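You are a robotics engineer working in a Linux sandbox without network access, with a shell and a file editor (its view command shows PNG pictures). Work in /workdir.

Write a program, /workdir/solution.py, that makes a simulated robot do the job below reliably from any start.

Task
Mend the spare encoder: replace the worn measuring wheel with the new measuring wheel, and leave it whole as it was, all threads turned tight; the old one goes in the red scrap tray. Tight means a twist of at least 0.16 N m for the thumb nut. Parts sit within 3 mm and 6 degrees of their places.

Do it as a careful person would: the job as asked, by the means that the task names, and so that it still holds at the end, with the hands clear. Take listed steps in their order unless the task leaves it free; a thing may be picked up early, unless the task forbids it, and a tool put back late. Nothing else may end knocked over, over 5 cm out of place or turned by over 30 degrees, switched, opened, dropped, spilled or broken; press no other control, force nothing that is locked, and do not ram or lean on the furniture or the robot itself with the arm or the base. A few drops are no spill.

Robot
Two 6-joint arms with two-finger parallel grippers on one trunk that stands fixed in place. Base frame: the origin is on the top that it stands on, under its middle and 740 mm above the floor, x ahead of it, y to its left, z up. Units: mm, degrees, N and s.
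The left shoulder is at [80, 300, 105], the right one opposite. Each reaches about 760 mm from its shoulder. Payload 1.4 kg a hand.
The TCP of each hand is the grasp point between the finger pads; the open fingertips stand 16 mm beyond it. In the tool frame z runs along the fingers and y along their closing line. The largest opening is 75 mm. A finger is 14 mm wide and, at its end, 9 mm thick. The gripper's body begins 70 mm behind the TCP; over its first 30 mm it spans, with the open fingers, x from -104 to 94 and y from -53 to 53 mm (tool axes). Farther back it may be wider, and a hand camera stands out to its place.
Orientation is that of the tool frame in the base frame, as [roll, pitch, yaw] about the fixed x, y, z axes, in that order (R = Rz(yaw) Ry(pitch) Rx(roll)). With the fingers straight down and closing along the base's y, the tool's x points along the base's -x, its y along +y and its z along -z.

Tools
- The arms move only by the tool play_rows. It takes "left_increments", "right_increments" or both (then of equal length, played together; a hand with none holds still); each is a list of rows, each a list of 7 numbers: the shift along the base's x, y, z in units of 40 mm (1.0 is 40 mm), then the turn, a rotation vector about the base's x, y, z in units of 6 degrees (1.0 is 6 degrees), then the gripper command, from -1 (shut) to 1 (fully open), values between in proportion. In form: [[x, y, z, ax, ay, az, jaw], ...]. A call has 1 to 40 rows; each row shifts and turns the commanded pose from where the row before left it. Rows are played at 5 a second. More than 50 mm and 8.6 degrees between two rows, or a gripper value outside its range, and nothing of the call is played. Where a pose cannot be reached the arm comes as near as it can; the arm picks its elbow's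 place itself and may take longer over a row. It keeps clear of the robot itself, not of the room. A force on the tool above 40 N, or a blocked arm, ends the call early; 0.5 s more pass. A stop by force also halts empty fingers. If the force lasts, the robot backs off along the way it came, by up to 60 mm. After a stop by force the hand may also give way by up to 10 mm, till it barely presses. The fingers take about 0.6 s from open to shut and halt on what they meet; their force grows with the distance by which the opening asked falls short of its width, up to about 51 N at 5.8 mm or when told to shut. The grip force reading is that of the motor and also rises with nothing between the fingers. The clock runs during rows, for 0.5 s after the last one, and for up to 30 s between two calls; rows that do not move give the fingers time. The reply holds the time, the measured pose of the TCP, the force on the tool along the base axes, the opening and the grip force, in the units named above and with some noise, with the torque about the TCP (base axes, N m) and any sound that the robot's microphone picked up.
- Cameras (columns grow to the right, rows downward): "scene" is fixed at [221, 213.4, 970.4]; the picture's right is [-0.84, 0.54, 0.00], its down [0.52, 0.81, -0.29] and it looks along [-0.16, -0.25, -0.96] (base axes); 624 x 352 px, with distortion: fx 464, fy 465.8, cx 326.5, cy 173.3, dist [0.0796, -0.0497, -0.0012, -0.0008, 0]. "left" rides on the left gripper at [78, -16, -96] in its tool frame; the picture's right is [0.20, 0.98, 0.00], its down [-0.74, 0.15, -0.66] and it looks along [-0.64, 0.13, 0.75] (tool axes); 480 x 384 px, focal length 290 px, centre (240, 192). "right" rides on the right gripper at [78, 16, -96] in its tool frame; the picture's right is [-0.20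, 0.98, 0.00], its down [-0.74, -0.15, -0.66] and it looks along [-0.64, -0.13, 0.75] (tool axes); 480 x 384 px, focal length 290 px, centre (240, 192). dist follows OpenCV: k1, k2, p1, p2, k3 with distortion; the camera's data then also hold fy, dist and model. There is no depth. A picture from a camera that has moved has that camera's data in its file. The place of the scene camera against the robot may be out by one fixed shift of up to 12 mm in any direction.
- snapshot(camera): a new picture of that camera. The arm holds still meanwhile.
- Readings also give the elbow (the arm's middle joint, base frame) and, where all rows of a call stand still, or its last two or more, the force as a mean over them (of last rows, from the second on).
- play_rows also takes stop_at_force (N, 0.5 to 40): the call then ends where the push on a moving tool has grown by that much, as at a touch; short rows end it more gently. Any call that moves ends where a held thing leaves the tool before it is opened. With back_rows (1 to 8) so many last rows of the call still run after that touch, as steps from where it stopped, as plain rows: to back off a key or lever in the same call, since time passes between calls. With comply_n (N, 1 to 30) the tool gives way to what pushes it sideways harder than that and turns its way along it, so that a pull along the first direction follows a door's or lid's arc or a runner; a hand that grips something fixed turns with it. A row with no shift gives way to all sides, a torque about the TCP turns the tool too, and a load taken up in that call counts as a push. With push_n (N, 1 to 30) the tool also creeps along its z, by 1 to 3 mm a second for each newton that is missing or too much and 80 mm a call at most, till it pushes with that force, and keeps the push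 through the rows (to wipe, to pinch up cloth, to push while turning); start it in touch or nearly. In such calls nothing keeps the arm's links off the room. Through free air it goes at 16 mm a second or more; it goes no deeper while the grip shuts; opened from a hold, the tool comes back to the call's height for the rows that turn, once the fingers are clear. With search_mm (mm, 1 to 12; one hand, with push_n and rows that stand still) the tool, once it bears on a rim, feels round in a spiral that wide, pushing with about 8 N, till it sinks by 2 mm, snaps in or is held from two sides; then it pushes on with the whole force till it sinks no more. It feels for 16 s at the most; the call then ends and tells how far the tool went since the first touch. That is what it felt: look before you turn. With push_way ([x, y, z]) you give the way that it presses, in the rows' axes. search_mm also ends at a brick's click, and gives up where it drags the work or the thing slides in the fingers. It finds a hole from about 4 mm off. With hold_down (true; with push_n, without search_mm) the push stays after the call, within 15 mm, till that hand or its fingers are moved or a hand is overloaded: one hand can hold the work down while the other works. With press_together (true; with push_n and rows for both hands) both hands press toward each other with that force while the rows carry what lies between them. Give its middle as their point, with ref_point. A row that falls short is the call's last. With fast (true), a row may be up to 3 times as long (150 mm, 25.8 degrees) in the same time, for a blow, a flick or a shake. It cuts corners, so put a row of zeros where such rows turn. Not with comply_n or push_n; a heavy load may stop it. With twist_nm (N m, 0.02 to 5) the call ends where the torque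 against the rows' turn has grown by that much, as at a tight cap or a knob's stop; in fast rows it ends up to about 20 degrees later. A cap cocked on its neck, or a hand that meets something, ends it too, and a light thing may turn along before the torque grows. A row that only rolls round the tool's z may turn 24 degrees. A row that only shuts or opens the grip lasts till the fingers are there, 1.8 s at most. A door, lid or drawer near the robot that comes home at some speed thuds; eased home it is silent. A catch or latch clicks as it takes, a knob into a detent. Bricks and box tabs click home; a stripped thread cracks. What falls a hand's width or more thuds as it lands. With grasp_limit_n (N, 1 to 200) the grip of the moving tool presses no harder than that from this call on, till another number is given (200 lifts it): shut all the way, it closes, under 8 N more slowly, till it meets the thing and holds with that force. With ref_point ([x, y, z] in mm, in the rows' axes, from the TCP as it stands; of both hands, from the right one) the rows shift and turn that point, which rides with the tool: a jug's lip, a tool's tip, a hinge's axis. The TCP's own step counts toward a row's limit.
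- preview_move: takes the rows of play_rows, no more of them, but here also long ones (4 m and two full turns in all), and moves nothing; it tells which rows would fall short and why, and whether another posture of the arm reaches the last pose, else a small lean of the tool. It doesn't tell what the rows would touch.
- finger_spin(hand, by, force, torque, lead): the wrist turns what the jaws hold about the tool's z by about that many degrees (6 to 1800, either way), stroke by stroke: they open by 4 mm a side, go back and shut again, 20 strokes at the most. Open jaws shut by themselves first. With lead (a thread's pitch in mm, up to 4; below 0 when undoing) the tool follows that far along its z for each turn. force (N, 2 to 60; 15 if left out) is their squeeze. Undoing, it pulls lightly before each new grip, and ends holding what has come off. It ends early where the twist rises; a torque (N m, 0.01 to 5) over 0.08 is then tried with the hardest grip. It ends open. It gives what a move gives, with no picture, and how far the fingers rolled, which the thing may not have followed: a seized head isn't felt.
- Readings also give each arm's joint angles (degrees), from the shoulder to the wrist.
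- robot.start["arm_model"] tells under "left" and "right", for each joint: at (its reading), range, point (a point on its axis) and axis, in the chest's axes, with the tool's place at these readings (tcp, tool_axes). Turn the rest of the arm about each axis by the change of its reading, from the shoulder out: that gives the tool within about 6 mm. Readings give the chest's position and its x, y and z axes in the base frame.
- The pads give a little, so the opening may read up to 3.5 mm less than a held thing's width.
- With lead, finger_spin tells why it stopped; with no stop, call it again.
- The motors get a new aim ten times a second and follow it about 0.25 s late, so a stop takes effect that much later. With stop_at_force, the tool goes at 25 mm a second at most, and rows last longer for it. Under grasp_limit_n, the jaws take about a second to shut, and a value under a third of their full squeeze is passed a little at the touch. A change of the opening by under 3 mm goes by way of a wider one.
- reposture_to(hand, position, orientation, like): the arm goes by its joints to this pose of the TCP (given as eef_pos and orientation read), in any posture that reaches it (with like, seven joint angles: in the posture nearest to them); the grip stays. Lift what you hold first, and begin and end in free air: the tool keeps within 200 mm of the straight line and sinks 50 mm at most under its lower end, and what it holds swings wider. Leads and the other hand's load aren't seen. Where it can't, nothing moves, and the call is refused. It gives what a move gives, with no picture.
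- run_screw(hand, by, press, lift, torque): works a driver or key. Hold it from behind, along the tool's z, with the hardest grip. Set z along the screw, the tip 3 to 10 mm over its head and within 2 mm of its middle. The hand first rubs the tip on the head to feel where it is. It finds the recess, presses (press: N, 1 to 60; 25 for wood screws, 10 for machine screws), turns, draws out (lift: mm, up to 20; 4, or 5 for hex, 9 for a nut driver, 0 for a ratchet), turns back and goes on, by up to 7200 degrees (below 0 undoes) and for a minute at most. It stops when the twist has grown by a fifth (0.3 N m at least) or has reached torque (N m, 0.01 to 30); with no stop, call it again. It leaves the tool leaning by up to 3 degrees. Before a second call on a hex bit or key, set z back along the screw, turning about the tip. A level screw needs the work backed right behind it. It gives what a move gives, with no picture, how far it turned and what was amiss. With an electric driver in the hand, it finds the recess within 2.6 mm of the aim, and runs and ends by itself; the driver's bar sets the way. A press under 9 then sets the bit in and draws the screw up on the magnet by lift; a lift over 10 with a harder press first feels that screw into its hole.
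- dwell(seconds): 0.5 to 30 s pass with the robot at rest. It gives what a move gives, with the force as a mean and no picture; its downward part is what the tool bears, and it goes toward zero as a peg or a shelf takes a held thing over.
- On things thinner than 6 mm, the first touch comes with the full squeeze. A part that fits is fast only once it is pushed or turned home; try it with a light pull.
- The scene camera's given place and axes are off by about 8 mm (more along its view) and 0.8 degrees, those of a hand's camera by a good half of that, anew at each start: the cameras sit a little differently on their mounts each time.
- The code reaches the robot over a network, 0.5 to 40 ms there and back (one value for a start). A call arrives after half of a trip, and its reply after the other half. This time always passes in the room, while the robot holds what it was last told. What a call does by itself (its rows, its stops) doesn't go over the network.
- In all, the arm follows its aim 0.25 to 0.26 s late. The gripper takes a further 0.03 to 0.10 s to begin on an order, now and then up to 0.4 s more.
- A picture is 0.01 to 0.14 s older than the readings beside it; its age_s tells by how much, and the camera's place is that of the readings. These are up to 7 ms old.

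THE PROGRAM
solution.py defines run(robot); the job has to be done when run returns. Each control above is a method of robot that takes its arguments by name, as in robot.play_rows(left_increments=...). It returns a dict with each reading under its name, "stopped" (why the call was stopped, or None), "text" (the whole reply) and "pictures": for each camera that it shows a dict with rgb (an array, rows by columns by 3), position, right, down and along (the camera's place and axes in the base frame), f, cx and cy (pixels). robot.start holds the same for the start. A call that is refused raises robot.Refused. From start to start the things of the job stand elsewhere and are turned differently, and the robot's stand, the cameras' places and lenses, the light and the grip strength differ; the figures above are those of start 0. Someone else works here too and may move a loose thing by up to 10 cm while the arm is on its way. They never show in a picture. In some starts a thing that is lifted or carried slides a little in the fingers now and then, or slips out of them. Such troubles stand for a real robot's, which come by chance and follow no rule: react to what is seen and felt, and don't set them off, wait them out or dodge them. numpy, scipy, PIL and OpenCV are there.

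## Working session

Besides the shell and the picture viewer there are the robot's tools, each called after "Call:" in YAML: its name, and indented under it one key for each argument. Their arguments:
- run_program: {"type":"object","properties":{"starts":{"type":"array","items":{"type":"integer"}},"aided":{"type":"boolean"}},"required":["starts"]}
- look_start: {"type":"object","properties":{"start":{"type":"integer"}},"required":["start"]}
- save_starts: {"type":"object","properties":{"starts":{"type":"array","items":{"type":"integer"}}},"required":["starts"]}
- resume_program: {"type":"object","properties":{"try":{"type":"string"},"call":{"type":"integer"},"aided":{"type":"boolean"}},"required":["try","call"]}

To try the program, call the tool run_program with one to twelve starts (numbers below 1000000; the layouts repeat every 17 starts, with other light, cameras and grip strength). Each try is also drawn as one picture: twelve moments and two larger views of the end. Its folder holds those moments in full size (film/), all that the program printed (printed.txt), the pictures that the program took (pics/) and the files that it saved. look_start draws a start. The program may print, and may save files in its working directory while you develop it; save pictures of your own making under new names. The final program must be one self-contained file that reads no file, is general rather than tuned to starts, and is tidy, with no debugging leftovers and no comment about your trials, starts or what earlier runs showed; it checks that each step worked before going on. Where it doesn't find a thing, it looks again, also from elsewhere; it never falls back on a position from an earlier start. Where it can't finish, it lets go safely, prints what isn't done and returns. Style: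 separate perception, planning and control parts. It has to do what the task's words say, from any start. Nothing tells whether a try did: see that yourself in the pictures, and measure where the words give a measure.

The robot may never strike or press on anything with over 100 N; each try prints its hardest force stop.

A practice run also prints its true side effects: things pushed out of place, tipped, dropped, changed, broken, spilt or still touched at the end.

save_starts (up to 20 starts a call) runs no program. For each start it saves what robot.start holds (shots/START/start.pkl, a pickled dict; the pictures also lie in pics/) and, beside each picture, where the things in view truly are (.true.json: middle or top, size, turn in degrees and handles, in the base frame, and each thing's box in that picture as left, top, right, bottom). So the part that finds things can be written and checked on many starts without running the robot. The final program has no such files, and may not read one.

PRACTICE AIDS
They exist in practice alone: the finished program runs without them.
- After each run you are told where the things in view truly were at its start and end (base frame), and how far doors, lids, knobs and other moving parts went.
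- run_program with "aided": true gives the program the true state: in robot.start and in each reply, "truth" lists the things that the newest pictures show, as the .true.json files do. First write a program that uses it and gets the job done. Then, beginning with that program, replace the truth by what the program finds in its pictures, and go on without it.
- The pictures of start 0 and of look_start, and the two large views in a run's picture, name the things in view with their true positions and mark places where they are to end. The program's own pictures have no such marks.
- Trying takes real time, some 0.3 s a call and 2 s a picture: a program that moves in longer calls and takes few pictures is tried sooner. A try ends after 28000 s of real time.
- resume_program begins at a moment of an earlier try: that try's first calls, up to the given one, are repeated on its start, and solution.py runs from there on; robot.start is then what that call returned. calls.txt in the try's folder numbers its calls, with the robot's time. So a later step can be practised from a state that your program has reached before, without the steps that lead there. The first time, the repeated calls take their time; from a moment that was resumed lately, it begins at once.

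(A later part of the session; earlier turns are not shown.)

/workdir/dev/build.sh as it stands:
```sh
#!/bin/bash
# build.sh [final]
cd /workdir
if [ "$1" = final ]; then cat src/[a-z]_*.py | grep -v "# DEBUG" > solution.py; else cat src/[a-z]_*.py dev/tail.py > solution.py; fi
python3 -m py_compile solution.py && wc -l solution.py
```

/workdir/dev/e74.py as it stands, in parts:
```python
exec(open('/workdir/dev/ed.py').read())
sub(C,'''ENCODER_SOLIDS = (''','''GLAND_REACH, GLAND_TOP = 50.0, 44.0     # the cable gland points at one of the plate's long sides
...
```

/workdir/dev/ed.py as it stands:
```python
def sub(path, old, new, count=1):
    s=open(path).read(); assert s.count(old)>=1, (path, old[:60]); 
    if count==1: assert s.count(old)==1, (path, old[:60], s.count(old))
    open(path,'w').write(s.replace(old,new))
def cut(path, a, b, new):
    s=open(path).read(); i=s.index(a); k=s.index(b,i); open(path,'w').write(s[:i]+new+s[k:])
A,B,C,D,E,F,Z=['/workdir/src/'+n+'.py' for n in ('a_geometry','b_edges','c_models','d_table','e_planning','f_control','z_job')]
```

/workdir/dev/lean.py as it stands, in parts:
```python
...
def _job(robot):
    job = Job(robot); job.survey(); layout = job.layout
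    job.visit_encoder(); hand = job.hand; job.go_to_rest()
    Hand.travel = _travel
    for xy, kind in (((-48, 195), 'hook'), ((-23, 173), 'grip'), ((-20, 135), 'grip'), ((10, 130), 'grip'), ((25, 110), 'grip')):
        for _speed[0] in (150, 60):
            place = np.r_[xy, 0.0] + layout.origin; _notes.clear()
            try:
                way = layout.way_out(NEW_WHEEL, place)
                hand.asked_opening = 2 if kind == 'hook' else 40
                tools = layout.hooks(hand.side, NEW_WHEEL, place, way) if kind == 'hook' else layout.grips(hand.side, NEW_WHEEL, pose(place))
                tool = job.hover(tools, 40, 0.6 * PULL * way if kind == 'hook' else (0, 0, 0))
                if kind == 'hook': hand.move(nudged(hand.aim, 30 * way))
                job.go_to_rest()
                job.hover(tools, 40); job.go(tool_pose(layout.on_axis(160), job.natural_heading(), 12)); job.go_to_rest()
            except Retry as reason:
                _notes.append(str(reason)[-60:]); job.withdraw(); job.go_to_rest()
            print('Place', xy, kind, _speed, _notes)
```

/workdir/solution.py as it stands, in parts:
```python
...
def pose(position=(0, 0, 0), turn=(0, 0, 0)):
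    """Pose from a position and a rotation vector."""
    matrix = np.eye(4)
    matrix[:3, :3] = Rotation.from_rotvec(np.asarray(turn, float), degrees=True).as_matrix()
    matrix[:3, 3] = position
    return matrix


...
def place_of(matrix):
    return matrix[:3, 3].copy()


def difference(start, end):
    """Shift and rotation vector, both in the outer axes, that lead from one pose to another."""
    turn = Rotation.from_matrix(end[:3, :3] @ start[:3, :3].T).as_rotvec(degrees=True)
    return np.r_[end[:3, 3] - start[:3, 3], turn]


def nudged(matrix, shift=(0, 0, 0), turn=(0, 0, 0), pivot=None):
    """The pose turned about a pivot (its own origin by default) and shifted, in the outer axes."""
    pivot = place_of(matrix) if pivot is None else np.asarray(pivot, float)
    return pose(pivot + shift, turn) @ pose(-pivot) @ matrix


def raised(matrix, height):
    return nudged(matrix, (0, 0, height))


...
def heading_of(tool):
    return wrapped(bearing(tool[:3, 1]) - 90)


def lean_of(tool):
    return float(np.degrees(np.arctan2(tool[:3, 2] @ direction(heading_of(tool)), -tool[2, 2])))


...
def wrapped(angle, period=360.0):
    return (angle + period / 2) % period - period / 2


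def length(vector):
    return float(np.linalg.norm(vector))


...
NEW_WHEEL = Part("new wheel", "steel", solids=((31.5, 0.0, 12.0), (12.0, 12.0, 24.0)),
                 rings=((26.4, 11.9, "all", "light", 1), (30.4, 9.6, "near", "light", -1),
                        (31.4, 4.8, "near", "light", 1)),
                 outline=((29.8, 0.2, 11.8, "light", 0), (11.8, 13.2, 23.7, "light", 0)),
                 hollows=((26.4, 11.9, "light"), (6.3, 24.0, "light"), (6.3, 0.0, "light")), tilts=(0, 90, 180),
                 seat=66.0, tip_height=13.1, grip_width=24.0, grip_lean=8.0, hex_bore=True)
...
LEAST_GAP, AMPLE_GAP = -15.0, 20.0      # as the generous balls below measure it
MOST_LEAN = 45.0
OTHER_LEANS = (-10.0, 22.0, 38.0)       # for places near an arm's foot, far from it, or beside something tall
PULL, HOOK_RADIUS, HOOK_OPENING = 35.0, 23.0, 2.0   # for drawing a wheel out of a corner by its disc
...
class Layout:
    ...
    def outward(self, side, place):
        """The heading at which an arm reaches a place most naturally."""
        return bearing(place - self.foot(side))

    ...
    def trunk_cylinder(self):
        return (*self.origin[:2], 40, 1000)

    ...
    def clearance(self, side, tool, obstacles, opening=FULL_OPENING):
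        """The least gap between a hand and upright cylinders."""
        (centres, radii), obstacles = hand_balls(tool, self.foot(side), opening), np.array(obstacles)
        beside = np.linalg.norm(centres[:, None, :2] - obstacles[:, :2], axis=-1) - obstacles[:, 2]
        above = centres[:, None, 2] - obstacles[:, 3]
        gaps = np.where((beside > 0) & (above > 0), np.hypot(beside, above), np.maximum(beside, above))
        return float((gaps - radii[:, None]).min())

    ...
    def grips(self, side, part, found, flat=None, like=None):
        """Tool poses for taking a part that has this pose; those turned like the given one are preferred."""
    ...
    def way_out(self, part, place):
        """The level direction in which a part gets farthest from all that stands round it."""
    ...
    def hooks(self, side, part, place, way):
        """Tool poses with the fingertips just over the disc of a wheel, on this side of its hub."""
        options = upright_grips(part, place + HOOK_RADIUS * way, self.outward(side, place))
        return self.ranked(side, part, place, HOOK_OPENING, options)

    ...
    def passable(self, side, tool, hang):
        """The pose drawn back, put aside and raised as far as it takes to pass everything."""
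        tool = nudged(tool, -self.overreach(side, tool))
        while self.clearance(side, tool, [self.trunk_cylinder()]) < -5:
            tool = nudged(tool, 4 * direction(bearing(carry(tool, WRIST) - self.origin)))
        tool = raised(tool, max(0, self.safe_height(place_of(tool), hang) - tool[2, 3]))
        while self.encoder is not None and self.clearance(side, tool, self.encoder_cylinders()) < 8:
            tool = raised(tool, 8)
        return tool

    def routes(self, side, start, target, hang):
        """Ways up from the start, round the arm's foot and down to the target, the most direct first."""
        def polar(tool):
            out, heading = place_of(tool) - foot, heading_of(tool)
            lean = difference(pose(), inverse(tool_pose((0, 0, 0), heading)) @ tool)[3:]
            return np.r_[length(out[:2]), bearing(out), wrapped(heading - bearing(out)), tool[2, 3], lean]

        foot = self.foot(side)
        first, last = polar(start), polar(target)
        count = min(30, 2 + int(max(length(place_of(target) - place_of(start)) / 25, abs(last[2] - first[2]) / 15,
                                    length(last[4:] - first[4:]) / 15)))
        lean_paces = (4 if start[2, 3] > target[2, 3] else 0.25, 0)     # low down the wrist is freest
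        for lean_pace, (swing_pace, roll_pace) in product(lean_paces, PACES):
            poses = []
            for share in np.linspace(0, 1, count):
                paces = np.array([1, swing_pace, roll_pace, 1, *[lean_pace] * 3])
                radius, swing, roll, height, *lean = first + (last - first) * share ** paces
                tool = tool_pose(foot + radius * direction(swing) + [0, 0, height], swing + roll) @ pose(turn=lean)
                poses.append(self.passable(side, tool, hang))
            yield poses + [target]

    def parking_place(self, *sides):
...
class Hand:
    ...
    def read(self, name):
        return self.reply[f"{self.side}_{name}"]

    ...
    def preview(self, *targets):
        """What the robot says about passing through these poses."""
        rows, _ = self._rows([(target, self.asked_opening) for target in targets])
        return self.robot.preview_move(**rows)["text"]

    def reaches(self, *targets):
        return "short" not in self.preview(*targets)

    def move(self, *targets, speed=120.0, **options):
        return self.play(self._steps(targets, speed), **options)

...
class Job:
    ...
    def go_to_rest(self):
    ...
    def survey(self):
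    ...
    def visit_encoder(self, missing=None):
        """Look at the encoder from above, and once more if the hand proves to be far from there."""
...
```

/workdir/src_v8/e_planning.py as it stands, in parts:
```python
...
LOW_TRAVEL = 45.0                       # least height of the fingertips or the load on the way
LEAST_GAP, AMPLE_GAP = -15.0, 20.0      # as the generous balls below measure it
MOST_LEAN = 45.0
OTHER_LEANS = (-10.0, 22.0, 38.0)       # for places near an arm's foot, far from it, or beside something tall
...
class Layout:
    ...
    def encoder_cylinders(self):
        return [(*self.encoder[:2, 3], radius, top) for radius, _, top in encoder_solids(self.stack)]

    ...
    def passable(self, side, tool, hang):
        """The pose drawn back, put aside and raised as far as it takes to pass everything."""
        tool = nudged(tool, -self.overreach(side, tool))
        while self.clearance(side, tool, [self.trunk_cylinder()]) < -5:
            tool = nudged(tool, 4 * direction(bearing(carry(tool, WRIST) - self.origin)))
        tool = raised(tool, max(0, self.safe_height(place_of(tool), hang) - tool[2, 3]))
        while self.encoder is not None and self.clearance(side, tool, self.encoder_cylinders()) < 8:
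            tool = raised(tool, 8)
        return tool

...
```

```bash
cd /workdir && python3 - <<'EOF'
exec(open('/workdir/dev/ed.py').read())
sub(E,'''            yield poses + [target]
''','''            yield self.filled_in(side, poses, hang) + [target]

    def filled_in(self, side, poses, hang):
        """The poses with more put into their widest gaps, so that the way cuts no corner."""
        poses = list(poses)
        while len(poses) < MOST_POSES:
            gaps = np.linalg.norm(np.diff([place_of(tool) for tool in poses], axis=0), axis=1)
            widest = int(gaps.argmax())
            if gaps[widest] < 30:
                break
            half = difference(*poses[widest:widest + 2]) / 2
            poses.insert(widest + 1, self.passable(side, nudged(poses[widest], half[:3], half[3:]), hang))
        return poses
''')
sub(E,"count = min(30, 2 + int(max(length(place_of(target) - place_of(start)) / 25, abs(last[2] - first[2]) / 15,\n                                    length(last[4:] - first[4:]) / 15)))",
      "count = min(30, 2 + int(max(length(place_of(target) - place_of(start)) / 25, abs(last[2] - first[2]) / 15,\n                                    length(last[4:] - first[4:]) / 15)))")
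sub(E,"MOST_LEAN = 45.0\n","TRUNK_GAP = -5.0\nMOST_POSES = 35                         # in a route, which has to fit into one preview\nMOST_LEAN = 45.0\n")
sub(E,"[self.trunk_cylinder()]) < -5:","[self.trunk_cylinder()]) < TRUNK_GAP:")
EOF
cat > dev/margin.py <<'EOF'
# practice only: which routes into the back corner does the robot accept?
def _job(robot):
    global TRUNK_GAP
    job = Job(robot); job.survey(); layout = job.layout
    job.visit_encoder(); hand = job.hand; job.go_to_rest()
    for xy, kind in (((-48, 195), 'hook'), ((-23, 173), 'grip'), ((-20, 135), 'grip'), ((10, 130), 'grip'), ((25, 110), 'grip'), ((0, 150), 'grip')):
        place = np.r_[xy, 0.0] + layout.origin
        way = layout.way_out(NEW_WHEEL, place)
        tools = layout.hooks(hand.side, NEW_WHEEL, place, way) if kind == 'hook' else layout.grips(hand.side, NEW_WHEEL, pose(place))
        tools = [t for t in tools[:14] if hand.reaches(raised(t, 45), t)][:2]
        for tool in tools:
            note = ''
            for TRUNK_GAP in (-5, 3, 10, 18):
                note += f' {TRUNK_GAP}:'
                for n, way in enumerate(layout.routes(hand.side, hand.tool, raised(tool, 45), hand.hang + hand.droop)):
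                    if n == 7: break
                    note += '.' if 'short' in hand.preview(*way) else 'Y'
            print('Place', xy, round(wrapped(heading_of(tool) - layout.outward(hand.side, place))), round(lean_of(tool)), 'gap', round(layout.clearance(hand.side, tool, [layout.trunk_cylinder()])), note)
EOF
dev/build.sh && cat dev/margin.py >> solution.py
```

```text
2023 solution.py
```

Call:
run_program:
  starts: [421,422,420,428,424,425]
  aided: true

```text
start 421: the program ran to its end; ended at 27 s after 234 calls; force stops 0; side effects: none; picture: runs/054_start421/film.png
truly, at the start (base frame, mm): new measuring wheel middle [14.0, 150.0, 12.0], turned -34.0 degrees; clamp washer middle [130.0, 30.0, 95.0], turned -90.0 degrees; thumb nut middle [130.0, 30.0, 111.0], turned -90.0 degrees; worn measuring wheel middle [130.0, 30.0, 78.0], turned -90.0 degrees; red scrap tray top [229.0, -109.0, 4.0], turned -109.0 degrees; scrap tray middle [229.0, -109.0, 14.0], turned -109.0 degrees
truly, at the end (base frame, mm): new measuring wheel middle [14.0, 150.0, 12.0], turned -34.0 degrees; clamp washer middle [130.0, 30.0, 95.0], turned -90.0 degrees; thumb nut middle [130.0, 30.0, 111.0], turned -90.0 degrees; worn measuring wheel middle [130.0, 30.0, 78.0], turned -90.0 degrees; red scrap tray top [229.0, -109.0, 4.0], turned -109.0 degrees; scrap tray middle [229.0, -109.0, 14.0], turned -109.0 degrees
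Place (-20, 135) -45 8 gap 19  -5:Y.YYY.Y 3:YYYYYYY 10:YYYYY.Y 18:..Y.Y..
Place (-20, 135) -30 8 gap 13  -5:Y.YYY.Y 3:YYYYYYY 10:.YYY..Y 18:.......
Place (10, 130) -60 -10 gap 25  -5:....... 3:....... 10:....... 18:.......
Place (25, 110) 45 38 gap 28  -5:YYYYYYY 3:YYYYYYY 10:YYYYYYY 18:YYYYYYY
Place (25, 110) 60 38 gap 23  -5:YYYYYYY 3:YYYYYYY 10:YYYYYYY 18:YYYYYYY

start 422: the program ran to its end; ended at 43 s after 346 calls; force stops 0; side effects: none; picture: runs/054_start422/film.png
truly, at the start (base frame, mm): new measuring wheel middle [12.0, 148.0, 12.0], turned -97.0 degrees; thumb nut middle [130.0, 30.0, 111.0], turned -90.0 degrees; worn measuring wheel middle [130.0, 30.0, 78.0], turned -90.0 degrees; red scrap tray top [172.0, -127.0, 4.0], turned -69.0 degrees; scrap tray middle [172.0, -127.0, 14.0], turned -69.0 degrees
truly, at the end (base frame, mm): new measuring wheel middle [12.0, 148.0, 12.0], turned -97.0 degrees; clamp washer middle [130.0, 30.0, 95.0], turned -90.0 degrees; thumb nut middle [130.0, 30.0, 111.0], turned -90.0 degrees; worn measuring wheel middle [130.0, 30.0, 78.0], turned -90.0 degrees; red scrap tray top [172.0, -127.0, 4.0], turned -69.0 degrees; scrap tray middle [172.0, -127.0, 14.0], turned -69.0 degrees
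Place (-23, 173) 45 8 gap 30  -5:YYYYYYY 3:YYYYYYY 10:YYYYYYY 18:YYYYYYY
Place (-20, 135) -45 8 gap 19  -5:Y.YYY.Y 3:YYYYYYY 10:YYYYYYY 18:YYYY.YY
Place (-20, 135) -60 8 gap 25  -5:Y.YYY.Y 3:YYYYYYY 10:YYYYYYY 18:YYYYYYY
Place (10, 130) 45 22 gap 19  -5:YYYYYYY 3:YYYYYYY 10:YYYYYYY 18:YYYYYYY
Place (10, 130) 45 38 gap 51  -5:YYYYYYY 3:YYYYYYY 10:YYYYYYY 18:YYYYYYY
Place (25, 110) 45 38 gap 28  -5:YYYYYYY 3:YYYYYYY 10:YYYYYYY 18:YYYYYYY
Place (25, 110) 60 38 gap 23  -5:YYYYYYY 3:YYYYYYY 10:YYYYYYY 18:YYYYYYY
Place (0, 150) -60 8 gap 23  -5:YYYYYYY 3:YYYYYYY 10:YYYYYYY 18:YYYYYYY
Place (0, 150) -45 8 gap 17  -5:YYYYYYY 3:YYYYYYY 10:YYYYYYY 18:YYYYY.Y

start 420: the program ran to its end; ended at 28 s after 315 calls; force stops 0; side effects: none; picture: runs/054_start420/film.png
truly, at the start (base frame, mm): new measuring wheel middle [38.0, 120.0, 12.0], turned -104.0 degrees; thumb nut middle [130.0, 30.0, 111.0], turned -90.0 degrees; worn measuring wheel middle [130.0, 30.0, 78.0], turned -90.0 degrees; red scrap tray top [198.0, -120.0, 4.0], turned -71.0 degrees; scrap tray middle [198.0, -120.0, 14.0], turned -71.0 degrees
truly, at the end (base frame, mm): new measuring wheel middle [38.0, 120.0, 12.0], turned -104.0 degrees; clamp washer middle [130.0, 30.0, 95.0], turned -90.0 degrees; thumb nut middle [130.0, 30.0, 111.0], turned -90.0 degrees; worn measuring wheel middle [130.0, 30.0, 78.0], turned -90.0 degrees; red scrap tray top [198.0, -120.0, 4.0], turned -71.0 degrees; scrap tray middle [198.0, -120.0, 14.0], turned -71.0 degrees
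Place (-20, 135) -60 8 gap 25  -5:Y.YYY.Y 3:Y.YYY.Y 10:YYYYY.Y 18:YYYY..Y
Place (-20, 135) 45 22 gap 32  -5:YYYYYYY 3:YYYYYYY 10:YYYYYYY 18:YYYYYYY
Place (10, 130) 45 22 gap 19  -5:YYYYYYY 3:YYYYYYY 10:YYYYYYY 18:YYYYYYY
Place (10, 130) 60 22 gap 18  -5:YYYYYYY 3:YYYYYYY 10:YYYYYYY 18:YYYYYYY
Place (25, 110) 45 38 gap 28  -5:YYYYYYY 3:YYYYYYY 10:YYYYYYY 18:YYYYYYY
Place (25, 110) 60 38 gap 23  -5:YYYYYYY 3:YYYYYYY 10:YYYYYYY 18:YYYYYYY
Place (0, 150) -60 8 gap 23  -5:YYYYYYY 3:YYYYYYY 10:YYYYY.Y 18:YYYYY.Y
Place (0, 150) -45 -10 gap 40  -5:..Y...Y 3:..Y...Y 10:Y.YY..Y 18:.Y.Y...

start 428: the program ran to its end; ended at 31 s after 315 calls; force stops 0; side effects: none; picture: runs/054_start428/film.png
truly, at the start (base frame, mm): new measuring wheel middle [-1.0, 140.0, 12.0], turned -55.0 degrees; thumb nut middle [130.0, 30.0, 111.0], turned -90.0 degrees; worn measuring wheel middle [130.0, 30.0, 78.0], turned -90.0 degrees; red scrap tray top [108.0, -138.0, 4.0], turned -98.0 degrees; scrap tray middle [108.0, -138.0, 14.0], turned -98.0 degrees
truly, at the end (base frame, mm): new measuring wheel middle [-1.0, 140.0, 12.0], turned -55.0 degrees; clamp washer middle [130.0, 30.0, 95.0], turned -90.0 degrees; thumb nut middle [130.0, 30.0, 111.0], turned -90.0 degrees; worn measuring wheel middle [130.0, 30.0, 78.0], turned -90.0 degrees; red scrap tray top [108.0, -138.0, 4.0], turned -98.0 degrees; scrap tray middle [108.0, -138.0, 14.0], turned -98.0 degrees
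Place (-20, 135) -45 8 gap 19  -5:Y.YYY.Y 3:YYYYYYY 10:YYYYYYY 18:YYYY..Y
Place (-20, 135) -60 8 gap 25  -5:Y.YYY.Y 3:YYYYYYY 10:YYYYYYY 18:YYYYY.Y
Place (10, 130) 45 22 gap 19  -5:YYYYYYY 3:YYYYYYY 10:YYYYYYY 18:YYYYYYY
Place (10, 130) 45 38 gap 51  -5:YYYYYYY 3:YYYYYYY 10:YYYYYYY 18:YYYYYYY
Place (25, 110) 45 38 gap 28  -5:YYYYYYY 3:YYYYYYY 10:YYYYYYY 18:YYYYYYY
Place (25, 110) 60 38 gap 23  -5:YYYYYYY 3:YYYYYYY 10:YYYYYYY 18:YYYYYYY
Place (0, 150) -60 8 gap 23  -5:YYYYYYY 3:YYYYYYY 10:YYYYYYY 18:YYYYY.Y
Place (0, 150) -45 8 gap 17  -5:YYYYYYY 3:YYYYYYY 10:YYYYYYY 18:YYYY..Y

start 424: the program ran to its end; ended at 43 s after 371 calls; force stops 0; side effects: none; picture: runs/054_start424/film.png
truly, at the start (base frame, mm): new measuring wheel middle [45.0, 153.0, 12.0], turned -36.0 degrees; clamp washer middle [130.0, 30.0, 95.0], turned -90.0 degrees; thumb nut middle [130.0, 30.0, 111.0], turned -90.0 degrees; worn measuring wheel middle [130.0, 30.0, 78.0], turned -90.0 degrees; red scrap tray top [167.0, -160.0, 4.0], turned -97.0 degrees; scrap tray middle [167.0, -160.0, 14.0], turned -97.0 degrees
truly, at the end (base frame, mm): new measuring wheel middle [45.0, 153.0, 12.0], turned -36.0 degrees; clamp washer middle [130.0, 30.0, 95.0], turned -90.0 degrees; thumb nut middle [130.0, 30.0, 111.0], turned -90.0 degrees; worn measuring wheel middle [130.0, 30.0, 78.0], turned -90.0 degrees; red scrap tray top [167.0, -160.0, 4.0], turned -97.0 degrees; scrap tray middle [167.0, -160.0, 14.0], turned -97.0 degrees
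Place (-23, 173) 60 8 gap 28  -5:YYYYYYY 3:YYYYYYY 10:YYYYYYY 18:YYYYYYY
Place (-23, 173) 45 8 gap 30  -5:YYYYYYY 3:YYYYYYY 10:YYYYYYY 18:YYYYYYY
Place (-20, 135) -45 8 gap 19  -5:..Y...Y 3:Y.YYY.Y 10:YYYYYYY 18:YYYYYYY
Place (-20, 135) -60 8 gap 25  -5:..Y.Y.Y 3:Y.YYY.Y 10:YYYYYYY 18:YYYYYYY
Place (10, 130) 45 22 gap 19  -5:YYYYYYY 3:YYYYYYY 10:YYYYYYY 18:YYYYYYY
Place (10, 130) 45 38 gap 51  -5:YYYYYYY 3:YYYYYYY 10:YYYYYYY 18:YYYYYYY
Place (25, 110) 45 38 gap 28  -5:YYYYYYY 3:YYYYYYY 10:YYYYYYY 18:YYYYYYY
Place (25, 110) 60 38 gap 23  -5:YYYYYYY 3:YYYYYYY 10:YYYYYYY 18:YYYYYYY
Place (0, 150) -60 8 gap 23  -5:YYYYYYY 3:YYYYYYY 10:YYYYYYY 18:YYYYYYY
Place (0, 150) -45 8 gap 17  -5:YYYYYYY 3:YYYYYYY 10:YYYYYYY 18:YYYYYYY

start 425: the program ran to its end; ended at 33 s after 315 calls; force stops 0; side effects: none; picture: runs/054_start425/film.png
truly, at the start (base frame, mm): new measuring wheel middle [151.0, 184.0, 12.0], turned -57.0 degrees; clamp washer middle [130.0, 30.0, 95.0], turned -90.0 degrees; thumb nut middle [130.0, 30.0, 111.0], turned -90.0 degrees; worn measuring wheel middle [130.0, 30.0, 78.0], turned -90.0 degrees; red scrap tray top [245.0, -165.0, 4.0], turned -91.0 degrees; scrap tray middle [245.0, -165.0, 14.0], turned -91.0 degrees
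truly, at the end (base frame, mm): new measuring wheel middle [151.0, 184.0, 12.0], turned -57.0 degrees; clamp washer middle [130.0, 30.0, 95.0], turned -90.0 degrees; thumb nut middle [130.0, 30.0, 111.0], turned -90.0 degrees; worn measuring wheel middle [130.0, 30.0, 78.0], turned -90.0 degrees; red scrap tray top [245.0, -165.0, 4.0], turned -91.0 degrees; scrap tray middle [245.0, -165.0, 14.0], turned -91.0 degrees
Place (-20, 135) -45 8 gap 19  -5:Y.YYY.Y 3:YYYYYYY 10:YYYYY.Y 18:YYYY..Y
Place (-20, 135) -60 8 gap 25  -5:Y.YYY.Y 3:YYYYYYY 10:YYYYYYY 18:YYYYY.Y
Place (10, 130) 45 22 gap 19  -5:YYYYYYY 3:YYYYYYY 10:YYYYYYY 18:YYYYYYY
Place (10, 130) -60 -10 gap 25  -5:..Y...Y 3:Y.YYY.Y 10:YY..YY. 18:.......
Place (25, 110) 45 38 gap 28  -5:YYYYYYY 3:YYYYYYY 10:YYYYYYY 18:YYYYYYY
Place (25, 110) 60 38 gap 23  -5:YYYYYYY 3:YYYYYYY 10:YYYYYYY 18:YYYYYYY
Place (0, 150) -60 8 gap 23  -5:YYYYYYY 3:YYYYYYY 10:YYYYYYY 18:YYYYY.Y
Place (0, 150) -45 8 gap 17  -5:YYYYYYY 3:YYYYYYY 10:YYYYY.Y 18:YYYY..Y
```

```bash
cd /workdir && cp final_v3.py solution.py
```

```text
(no output)
```

```bash
cd /workdir && python3 - <<'EOF'
exec(open('/workdir/dev/ed.py').read())
sub(E,"TRUNK_GAP = -5.0\n","")
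sub(E,"LEAST_GAP, AMPLE_GAP = -15.0, 20.0      # as the generous balls below measure it\n","LEAST_GAP, TRAVEL_GAP, AMPLE_GAP = -15.0, 8.0, 20.0     # as the generous balls below measure them\n")
sub(E,"< TRUNK_GAP:","< TRAVEL_GAP:")
sub(E,"self.encoder_cylinders()) < 8:","self.encoder_cylinders()) < TRAVEL_GAP:")
s=open('dev/lean.py').read()
s=s.replace("in (150, 60)","in (150,)").replace("((25, 110), 'grip'))","((25, 110), 'grip'), ((0, 150), 'grip'), ((-35, 150), 'grip'), ((-40, 120), 'hook'), ((-30, 210), 'hook'))")
s=s.replace("                if kind == 'hook': hand.move(nudged(hand.aim, 30 * way))\n","                if tool is None: print('Place', xy, 'none'); continue\n                if kind == 'hook': hand.move(nudged(hand.aim, 30 * way))\n")
open('dev/lean.py','w').write(s)
EOF
sed -n '/def passable/,/return tool/p' src/e_planning.py; dev/build.sh && cat dev/lean.py >> solution.py
```

```text
    def passable(self, side, tool, hang):
        """The pose drawn back, put aside and raised as far as it takes to pass everything."""
        tool = nudged(tool, -self.overreach(side, tool))
        while self.clearance(side, tool, [self.trunk_cylinder()]) < TRAVEL_GAP:
            tool = nudged(tool, 4 * direction(bearing(carry(tool, WRIST) - self.origin)))
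        tool = raised(tool, max(0, self.safe_height(place_of(tool), hang) - tool[2, 3]))
        while self.encoder is not None and self.clearance(side, tool, self.encoder_cylinders()) < TRAVEL_GAP:
            tool = raised(tool, 8)
        return tool
2022 solution.py
```

Call:
run_program:
  starts: [421,422,420,428,424,425]
  aided: true

```text
start 421: the program ran to its end; ended at 250 s after 140 calls; force stops 0; side effects: none; picture: runs/055_start421/film.png
truly, at the start (base frame, mm): new measuring wheel middle [14.0, 150.0, 12.0], turned -34.0 degrees; clamp washer middle [130.0, 30.0, 95.0], turned -90.0 degrees; thumb nut middle [130.0, 30.0, 111.0], turned -90.0 degrees; worn measuring wheel middle [130.0, 30.0, 78.0], turned -90.0 degrees; red scrap tray top [229.0, -109.0, 4.0], turned -109.0 degrees; scrap tray middle [229.0, -109.0, 14.0], turned -109.0 degrees
truly, at the end (base frame, mm): new measuring wheel middle [14.0, 150.0, 12.0], turned -34.0 degrees; clamp washer middle [130.0, 30.0, 95.0], turned -90.0 degrees; thumb nut middle [130.0, 30.0, 111.0], turned -90.0 degrees; worn measuring wheel middle [130.0, 30.0, 78.0], turned -90.0 degrees; red scrap tray top [229.0, -109.0, 4.0], turned -109.0 degrees; scrap tray middle [229.0, -109.0, 14.0], turned -109.0 degrees
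Place (-48, 195) none
Place (-23, 173) grip [150] ['-', '-', '-', '-', '-']
Place (-20, 135) grip [150] ['-', '-', '-', '-', '-']
Place (10, 130) grip [150] ['-', '-', '-', '-', '-']
Place (25, 110) grip [150] ['-', '-', '-', '-', '-']
Place (0, 150) grip [150] ['-', '-', '-', '-', '-']
Place (-35, 150) grip [150] ['-', '-', '-', '-', '-']
Place (-40, 120) hook [150] ['-', '-', '-', '-', '-']
Place (-30, 210) hook [150] ['-', '-', '-', '-', '-']

start 422: the program ran to its end; ended at 283 s after 103 calls; force stops 0; side effects: none; picture: runs/055_start422/film.png
truly, at the start (base frame, mm): new measuring wheel middle [12.0, 148.0, 12.0], turned -97.0 degrees; thumb nut middle [130.0, 30.0, 111.0], turned -90.0 degrees; worn measuring wheel middle [130.0, 30.0, 78.0], turned -90.0 degrees; red scrap tray top [172.0, -127.0, 4.0], turned -69.0 degrees; scrap tray middle [172.0, -127.0, 14.0], turned -69.0 degrees
truly, at the end (base frame, mm): new measuring wheel middle [12.0, 148.0, 12.0], turned -97.0 degrees; clamp washer middle [130.0, 30.0, 95.0], turned -90.0 degrees; thumb nut middle [130.0, 30.0, 111.0], turned -90.0 degrees; worn measuring wheel middle [130.0, 30.0, 78.0], turned -90.0 degrees; red scrap tray top [172.0, -127.0, 4.0], turned -69.0 degrees; scrap tray middle [172.0, -127.0, 14.0], turned -69.0 degrees
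Place (-48, 195) hook [150] ['-', '-', '-', '-', '-']
Place (-23, 173) grip [150] ['-', '-', '-', '-', '-']
Place (-20, 135) grip [150] ['-', '-', '-', '-', '-']
Place (10, 130) grip [150] ['-', '-', '-', '-', '-']
Place (25, 110) grip [150] ['-', '-', '-', '-', '-']
Place (0, 150) grip [150] ['-', '-', '-', '-', '-']
Place (-35, 150) grip [150] ['-', '-', '-', '-', '-']
Place (-40, 120) hook [150] ['-', '-', '-', '-', '-']
Place (-30, 210) hook [150] ['-', '-', '-', '-', '-']

start 420: the program ran to its end; ended at 274 s after 104 calls; force stops 0; side effects: none; picture: runs/055_start420/film.png
truly, at the start (base frame, mm): new measuring wheel middle [38.0, 120.0, 12.0], turned -104.0 degrees; thumb nut middle [130.0, 30.0, 111.0], turned -90.0 degrees; worn measuring wheel middle [130.0, 30.0, 78.0], turned -90.0 degrees; red scrap tray top [198.0, -120.0, 4.0], turned -71.0 degrees; scrap tray middle [198.0, -120.0, 14.0], turned -71.0 degrees
truly, at the end (base frame, mm): new measuring wheel middle [38.0, 120.0, 12.0], turned -104.0 degrees; clamp washer middle [130.0, 30.0, 95.0], turned -90.0 degrees; thumb nut middle [130.0, 30.0, 111.0], turned -90.0 degrees; worn measuring wheel middle [130.0, 30.0, 78.0], turned -90.0 degrees; red scrap tray top [198.0, -120.0, 4.0], turned -71.0 degrees; scrap tray middle [198.0, -120.0, 14.0], turned -71.0 degrees
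Place (-48, 195) hook [150] ['-', '-', '-', '-', '-']
Place (-23, 173) grip [150] ['-', '-', '-', '-', '-']
Place (-20, 135) grip [150] ['-', '-', '-', '-', '-']
Place (10, 130) grip [150] ['-', '-', '-', '-', '-']
Place (25, 110) grip [150] ['-', '-', '-', '-', '-']
Place (0, 150) grip [150] ['-', '-', '-', '-', '-']
Place (-35, 150) grip [150] ['-', '-', '-!', 'the left arm did not get through (out of reach)', '-']
Place (-40, 120) hook [150] ['-', '-', '-', '-', '-']
Place (-30, 210) hook [150] ['-', '-', '-', '-', '-']

start 428: the program ran to its end; ended at 280 s after 109 calls; force stops 0; side effects: none; picture: runs/055_start428/film.png
truly, at the start (base frame, mm): new measuring wheel middle [-1.0, 140.0, 12.0], turned -55.0 degrees; thumb nut middle [130.0, 30.0, 111.0], turned -90.0 degrees; worn measuring wheel middle [130.0, 30.0, 78.0], turned -90.0 degrees; red scrap tray top [108.0, -138.0, 4.0], turned -98.0 degrees; scrap tray middle [108.0, -138.0, 14.0], turned -98.0 degrees
truly, at the end (base frame, mm): new measuring wheel middle [-1.0, 140.0, 12.0], turned -55.0 degrees; clamp washer middle [130.0, 30.0, 95.0], turned -90.0 degrees; thumb nut middle [130.0, 30.0, 111.0], turned -90.0 degrees; worn measuring wheel middle [130.0, 30.0, 78.0], turned -90.0 degrees; red scrap tray top [108.0, -138.0, 4.0], turned -98.0 degrees; scrap tray middle [108.0, -138.0, 14.0], turned -98.0 degrees
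Place (-48, 195) hook [150] ['-', '-', '-', '-', '-']
Place (-23, 173) grip [150] ['-', '-', '-', '-', '-']
Place (-20, 135) grip [150] ['-', '-', '-', '-', '-']
Place (10, 130) grip [150] ['-', '-', '-', '-', '-']
Place (25, 110) grip [150] ['-', '-', '-', '-', '-']
Place (0, 150) grip [150] ['-', '-', '-', '-', '-']
Place (-35, 150) grip [150] ['-', '-', '-', '-', '-']
Place (-40, 120) hook [150] ['-', '-', '-', '-', '-']
Place (-30, 210) hook [150] ['-', '-', '-', '-', '-']

start 424: the program ran to its end; ended at 282 s after 106 calls; force stops 0; side effects: none; picture: runs/055_start424/film.png
truly, at the start (base frame, mm): new measuring wheel middle [45.0, 153.0, 12.0], turned -36.0 degrees; clamp washer middle [130.0, 30.0, 95.0], turned -90.0 degrees; thumb nut middle [130.0, 30.0, 111.0], turned -90.0 degrees; worn measuring wheel middle [130.0, 30.0, 78.0], turned -90.0 degrees; red scrap tray top [167.0, -160.0, 4.0], turned -97.0 degrees; scrap tray middle [167.0, -160.0, 14.0], turned -97.0 degrees
truly, at the end (base frame, mm): new measuring wheel middle [45.0, 153.0, 12.0], turned -36.0 degrees; clamp washer middle [130.0, 30.0, 95.0], turned -90.0 degrees; thumb nut middle [130.0, 30.0, 111.0], turned -90.0 degrees; worn measuring wheel middle [130.0, 30.0, 78.0], turned -90.0 degrees; red scrap tray top [167.0, -160.0, 4.0], turned -97.0 degrees; scrap tray middle [167.0, -160.0, 14.0], turned -97.0 degrees
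Place (-48, 195) hook [150] ['-', '-', '-', '-', '-']
Place (-23, 173) grip [150] ['-', '-', '-', '-', '-']
Place (-20, 135) grip [150] ['-', '-', '-', '-', '-']
Place (10, 130) grip [150] ['-', '-', '-', '-', '-']
Place (25, 110) grip [150] ['-', '-', '-', '-', '-']
Place (0, 150) grip [150] ['-', '-', '-', '-', '-']
Place (-35, 150) grip [150] ['-', '-', '-', '-', '-']
Place (-40, 120) hook [150] ['-', '-', '-', '-', '-']
Place (-30, 210) hook [150] ['-', '-', '-', '-', '-']

start 425: the program ran to its end; ended at 281 s after 109 calls; force stops 0; side effects: none; picture: runs/055_start425/film.png
truly, at the start (base frame, mm): new measuring wheel middle [151.0, 184.0, 12.0], turned -57.0 degrees; clamp washer middle [130.0, 30.0, 95.0], turned -90.0 degrees; thumb nut middle [130.0, 30.0, 111.0], turned -90.0 degrees; worn measuring wheel middle [130.0, 30.0, 78.0], turned -90.0 degrees; red scrap tray top [245.0, -165.0, 4.0], turned -91.0 degrees; scrap tray middle [245.0, -165.0, 14.0], turned -91.0 degrees
truly, at the end (base frame, mm): new measuring wheel middle [151.0, 184.0, 12.0], turned -57.0 degrees; clamp washer middle [130.0, 30.0, 95.0], turned -90.0 degrees; thumb nut middle [130.0, 30.0, 111.0], turned -90.0 degrees; worn measuring wheel middle [130.0, 30.0, 78.0], turned -90.0 degrees; red scrap tray top [245.0, -165.0, 4.0], turned -91.0 degrees; scrap tray middle [245.0, -165.0, 14.0], turned -91.0 degrees
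Place (-48, 195) hook [150] ['-', '-', '-', '-', '-']
Place (-23, 173) grip [150] ['-', '-', '-', '-', '-']
Place (-20, 135) grip [150] ['-', '-', '-', '-', '-']
Place (10, 130) grip [150] ['-', '-', '-', '-', '-']
Place (25, 110) grip [150] ['-', '-', '-', '-', '-']
Place (0, 150) grip [150] ['-', '-', '-', '-', '-']
Place (-35, 150) grip [150] ['-', '-', '-', '-', '-']
Place (-40, 120) hook [150] ['-', '-', '-', '-', '-']
Place (-30, 210) hook [150] ['-', '-', '-', '-', '-']
```

```bash
cd /workdir && cp final_v3.py solution.py
```

```text
(no output)
```

```bash
cd /workdir && ls && ls src dev | head -100 && wc -l src/*.py && cmp solution.py final_v3.py; diff -r src src_v8 | head -120
```

```text
__pycache__
dev
final_v1.py
final_v2.py
final_v3.py
pics
runs
shots
solution.py
src
src_v1
src_v2
src_v3
src_v4
src_v5
src_v6
src_v7
src_v8
start0
dev:
X0.pkl
X1.pkl
__pycache__
askew.py
at.py
ba.py
ba2.py
ba3.py
binj.sh
breach.sh
breakaway.py
build.sh
cams.pkl
dbg.sh
drops.py
e70.py
e71.py
e72.py
e73.py
e74.py
ed.py
feel.py
fing.pkl
fing.py
geo.py
inject.py
kin.py
lean.py
lib.py
load.py
m.py
m0.png
m1.png
m2.png
margin.py
mk_spindle.py
mont.py
perch.py
pulltest.py
reach.py
resume421.py
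resume421b.py
seek.py
spindle.pkl
spindle2.pkl
t1.py
t10.py
t11.py
t12.py
t2.py
t20.py
t21.py
t22.py
t23.py
t24.py
t25.py
t3.py
t30.py
t31.py
t32.py
t33.py
t34.py
t35.py
t4.py
t40.py
t41.py
t42.py
t43.py
t44.py
t45.py
t5.py
t50.py
t51.py
t52.py
t53.py
t54.py
t55.py
t56.py
t6.py
t60.py
t7.py
t70.py
t71.py
t72.py
t73.py
t8.py
t9.py
tail.py
unused.py
v.png
v1.png
v2.png
vis.py
washers.pkl
z.py

src:
a_geometry.py
b_edges.py
  106 src/a_geometry.py
  233 src/b_edges.py
  308 src/c_models.py
  108 src/d_table.py
  328 src/e_planning.py
  295 src/f_control.py
  606 src/z_job.py
 1984 total
diff -r src/e_planning.py src_v8/e_planning.py
9,10c9
< LEAST_GAP, TRAVEL_GAP, AMPLE_GAP = -15.0, 8.0, 20.0     # as the generous balls below measure them
< MOST_POSES = 35                         # in a route, which has to fit into one preview
---
> LEAST_GAP, AMPLE_GAP = -15.0, 20.0      # as the generous balls below measure it
277c276
<         while self.clearance(side, tool, [self.trunk_cylinder()]) < TRAVEL_GAP:
---
>         while self.clearance(side, tool, [self.trunk_cylinder()]) < -5:
280c279
<         while self.encoder is not None and self.clearance(side, tool, self.encoder_cylinders()) < TRAVEL_GAP:
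---
>         while self.encoder is not None and self.clearance(side, tool, self.encoder_cylinders()) < 8:
303,315c302
<             yield self.filled_in(side, poses, hang) + [target]
< 
<     def filled_in(self, side, poses, hang):
<         """The poses with more put into their widest gaps, so that the way cuts no corner."""
<         poses = list(poses)
<         while len(poses) < MOST_POSES:
<             gaps = np.linalg.norm(np.diff([place_of(tool) for tool in poses], axis=0), axis=1)
<             widest = int(gaps.argmax())
<             if gaps[widest] < 30:
<                 break
<             half = difference(*poses[widest:widest + 2]) / 2
<             poses.insert(widest + 1, self.passable(side, nudged(poses[widest], half[:3], half[3:]), hang))
<         return poses
---
>             yield poses + [target]
```

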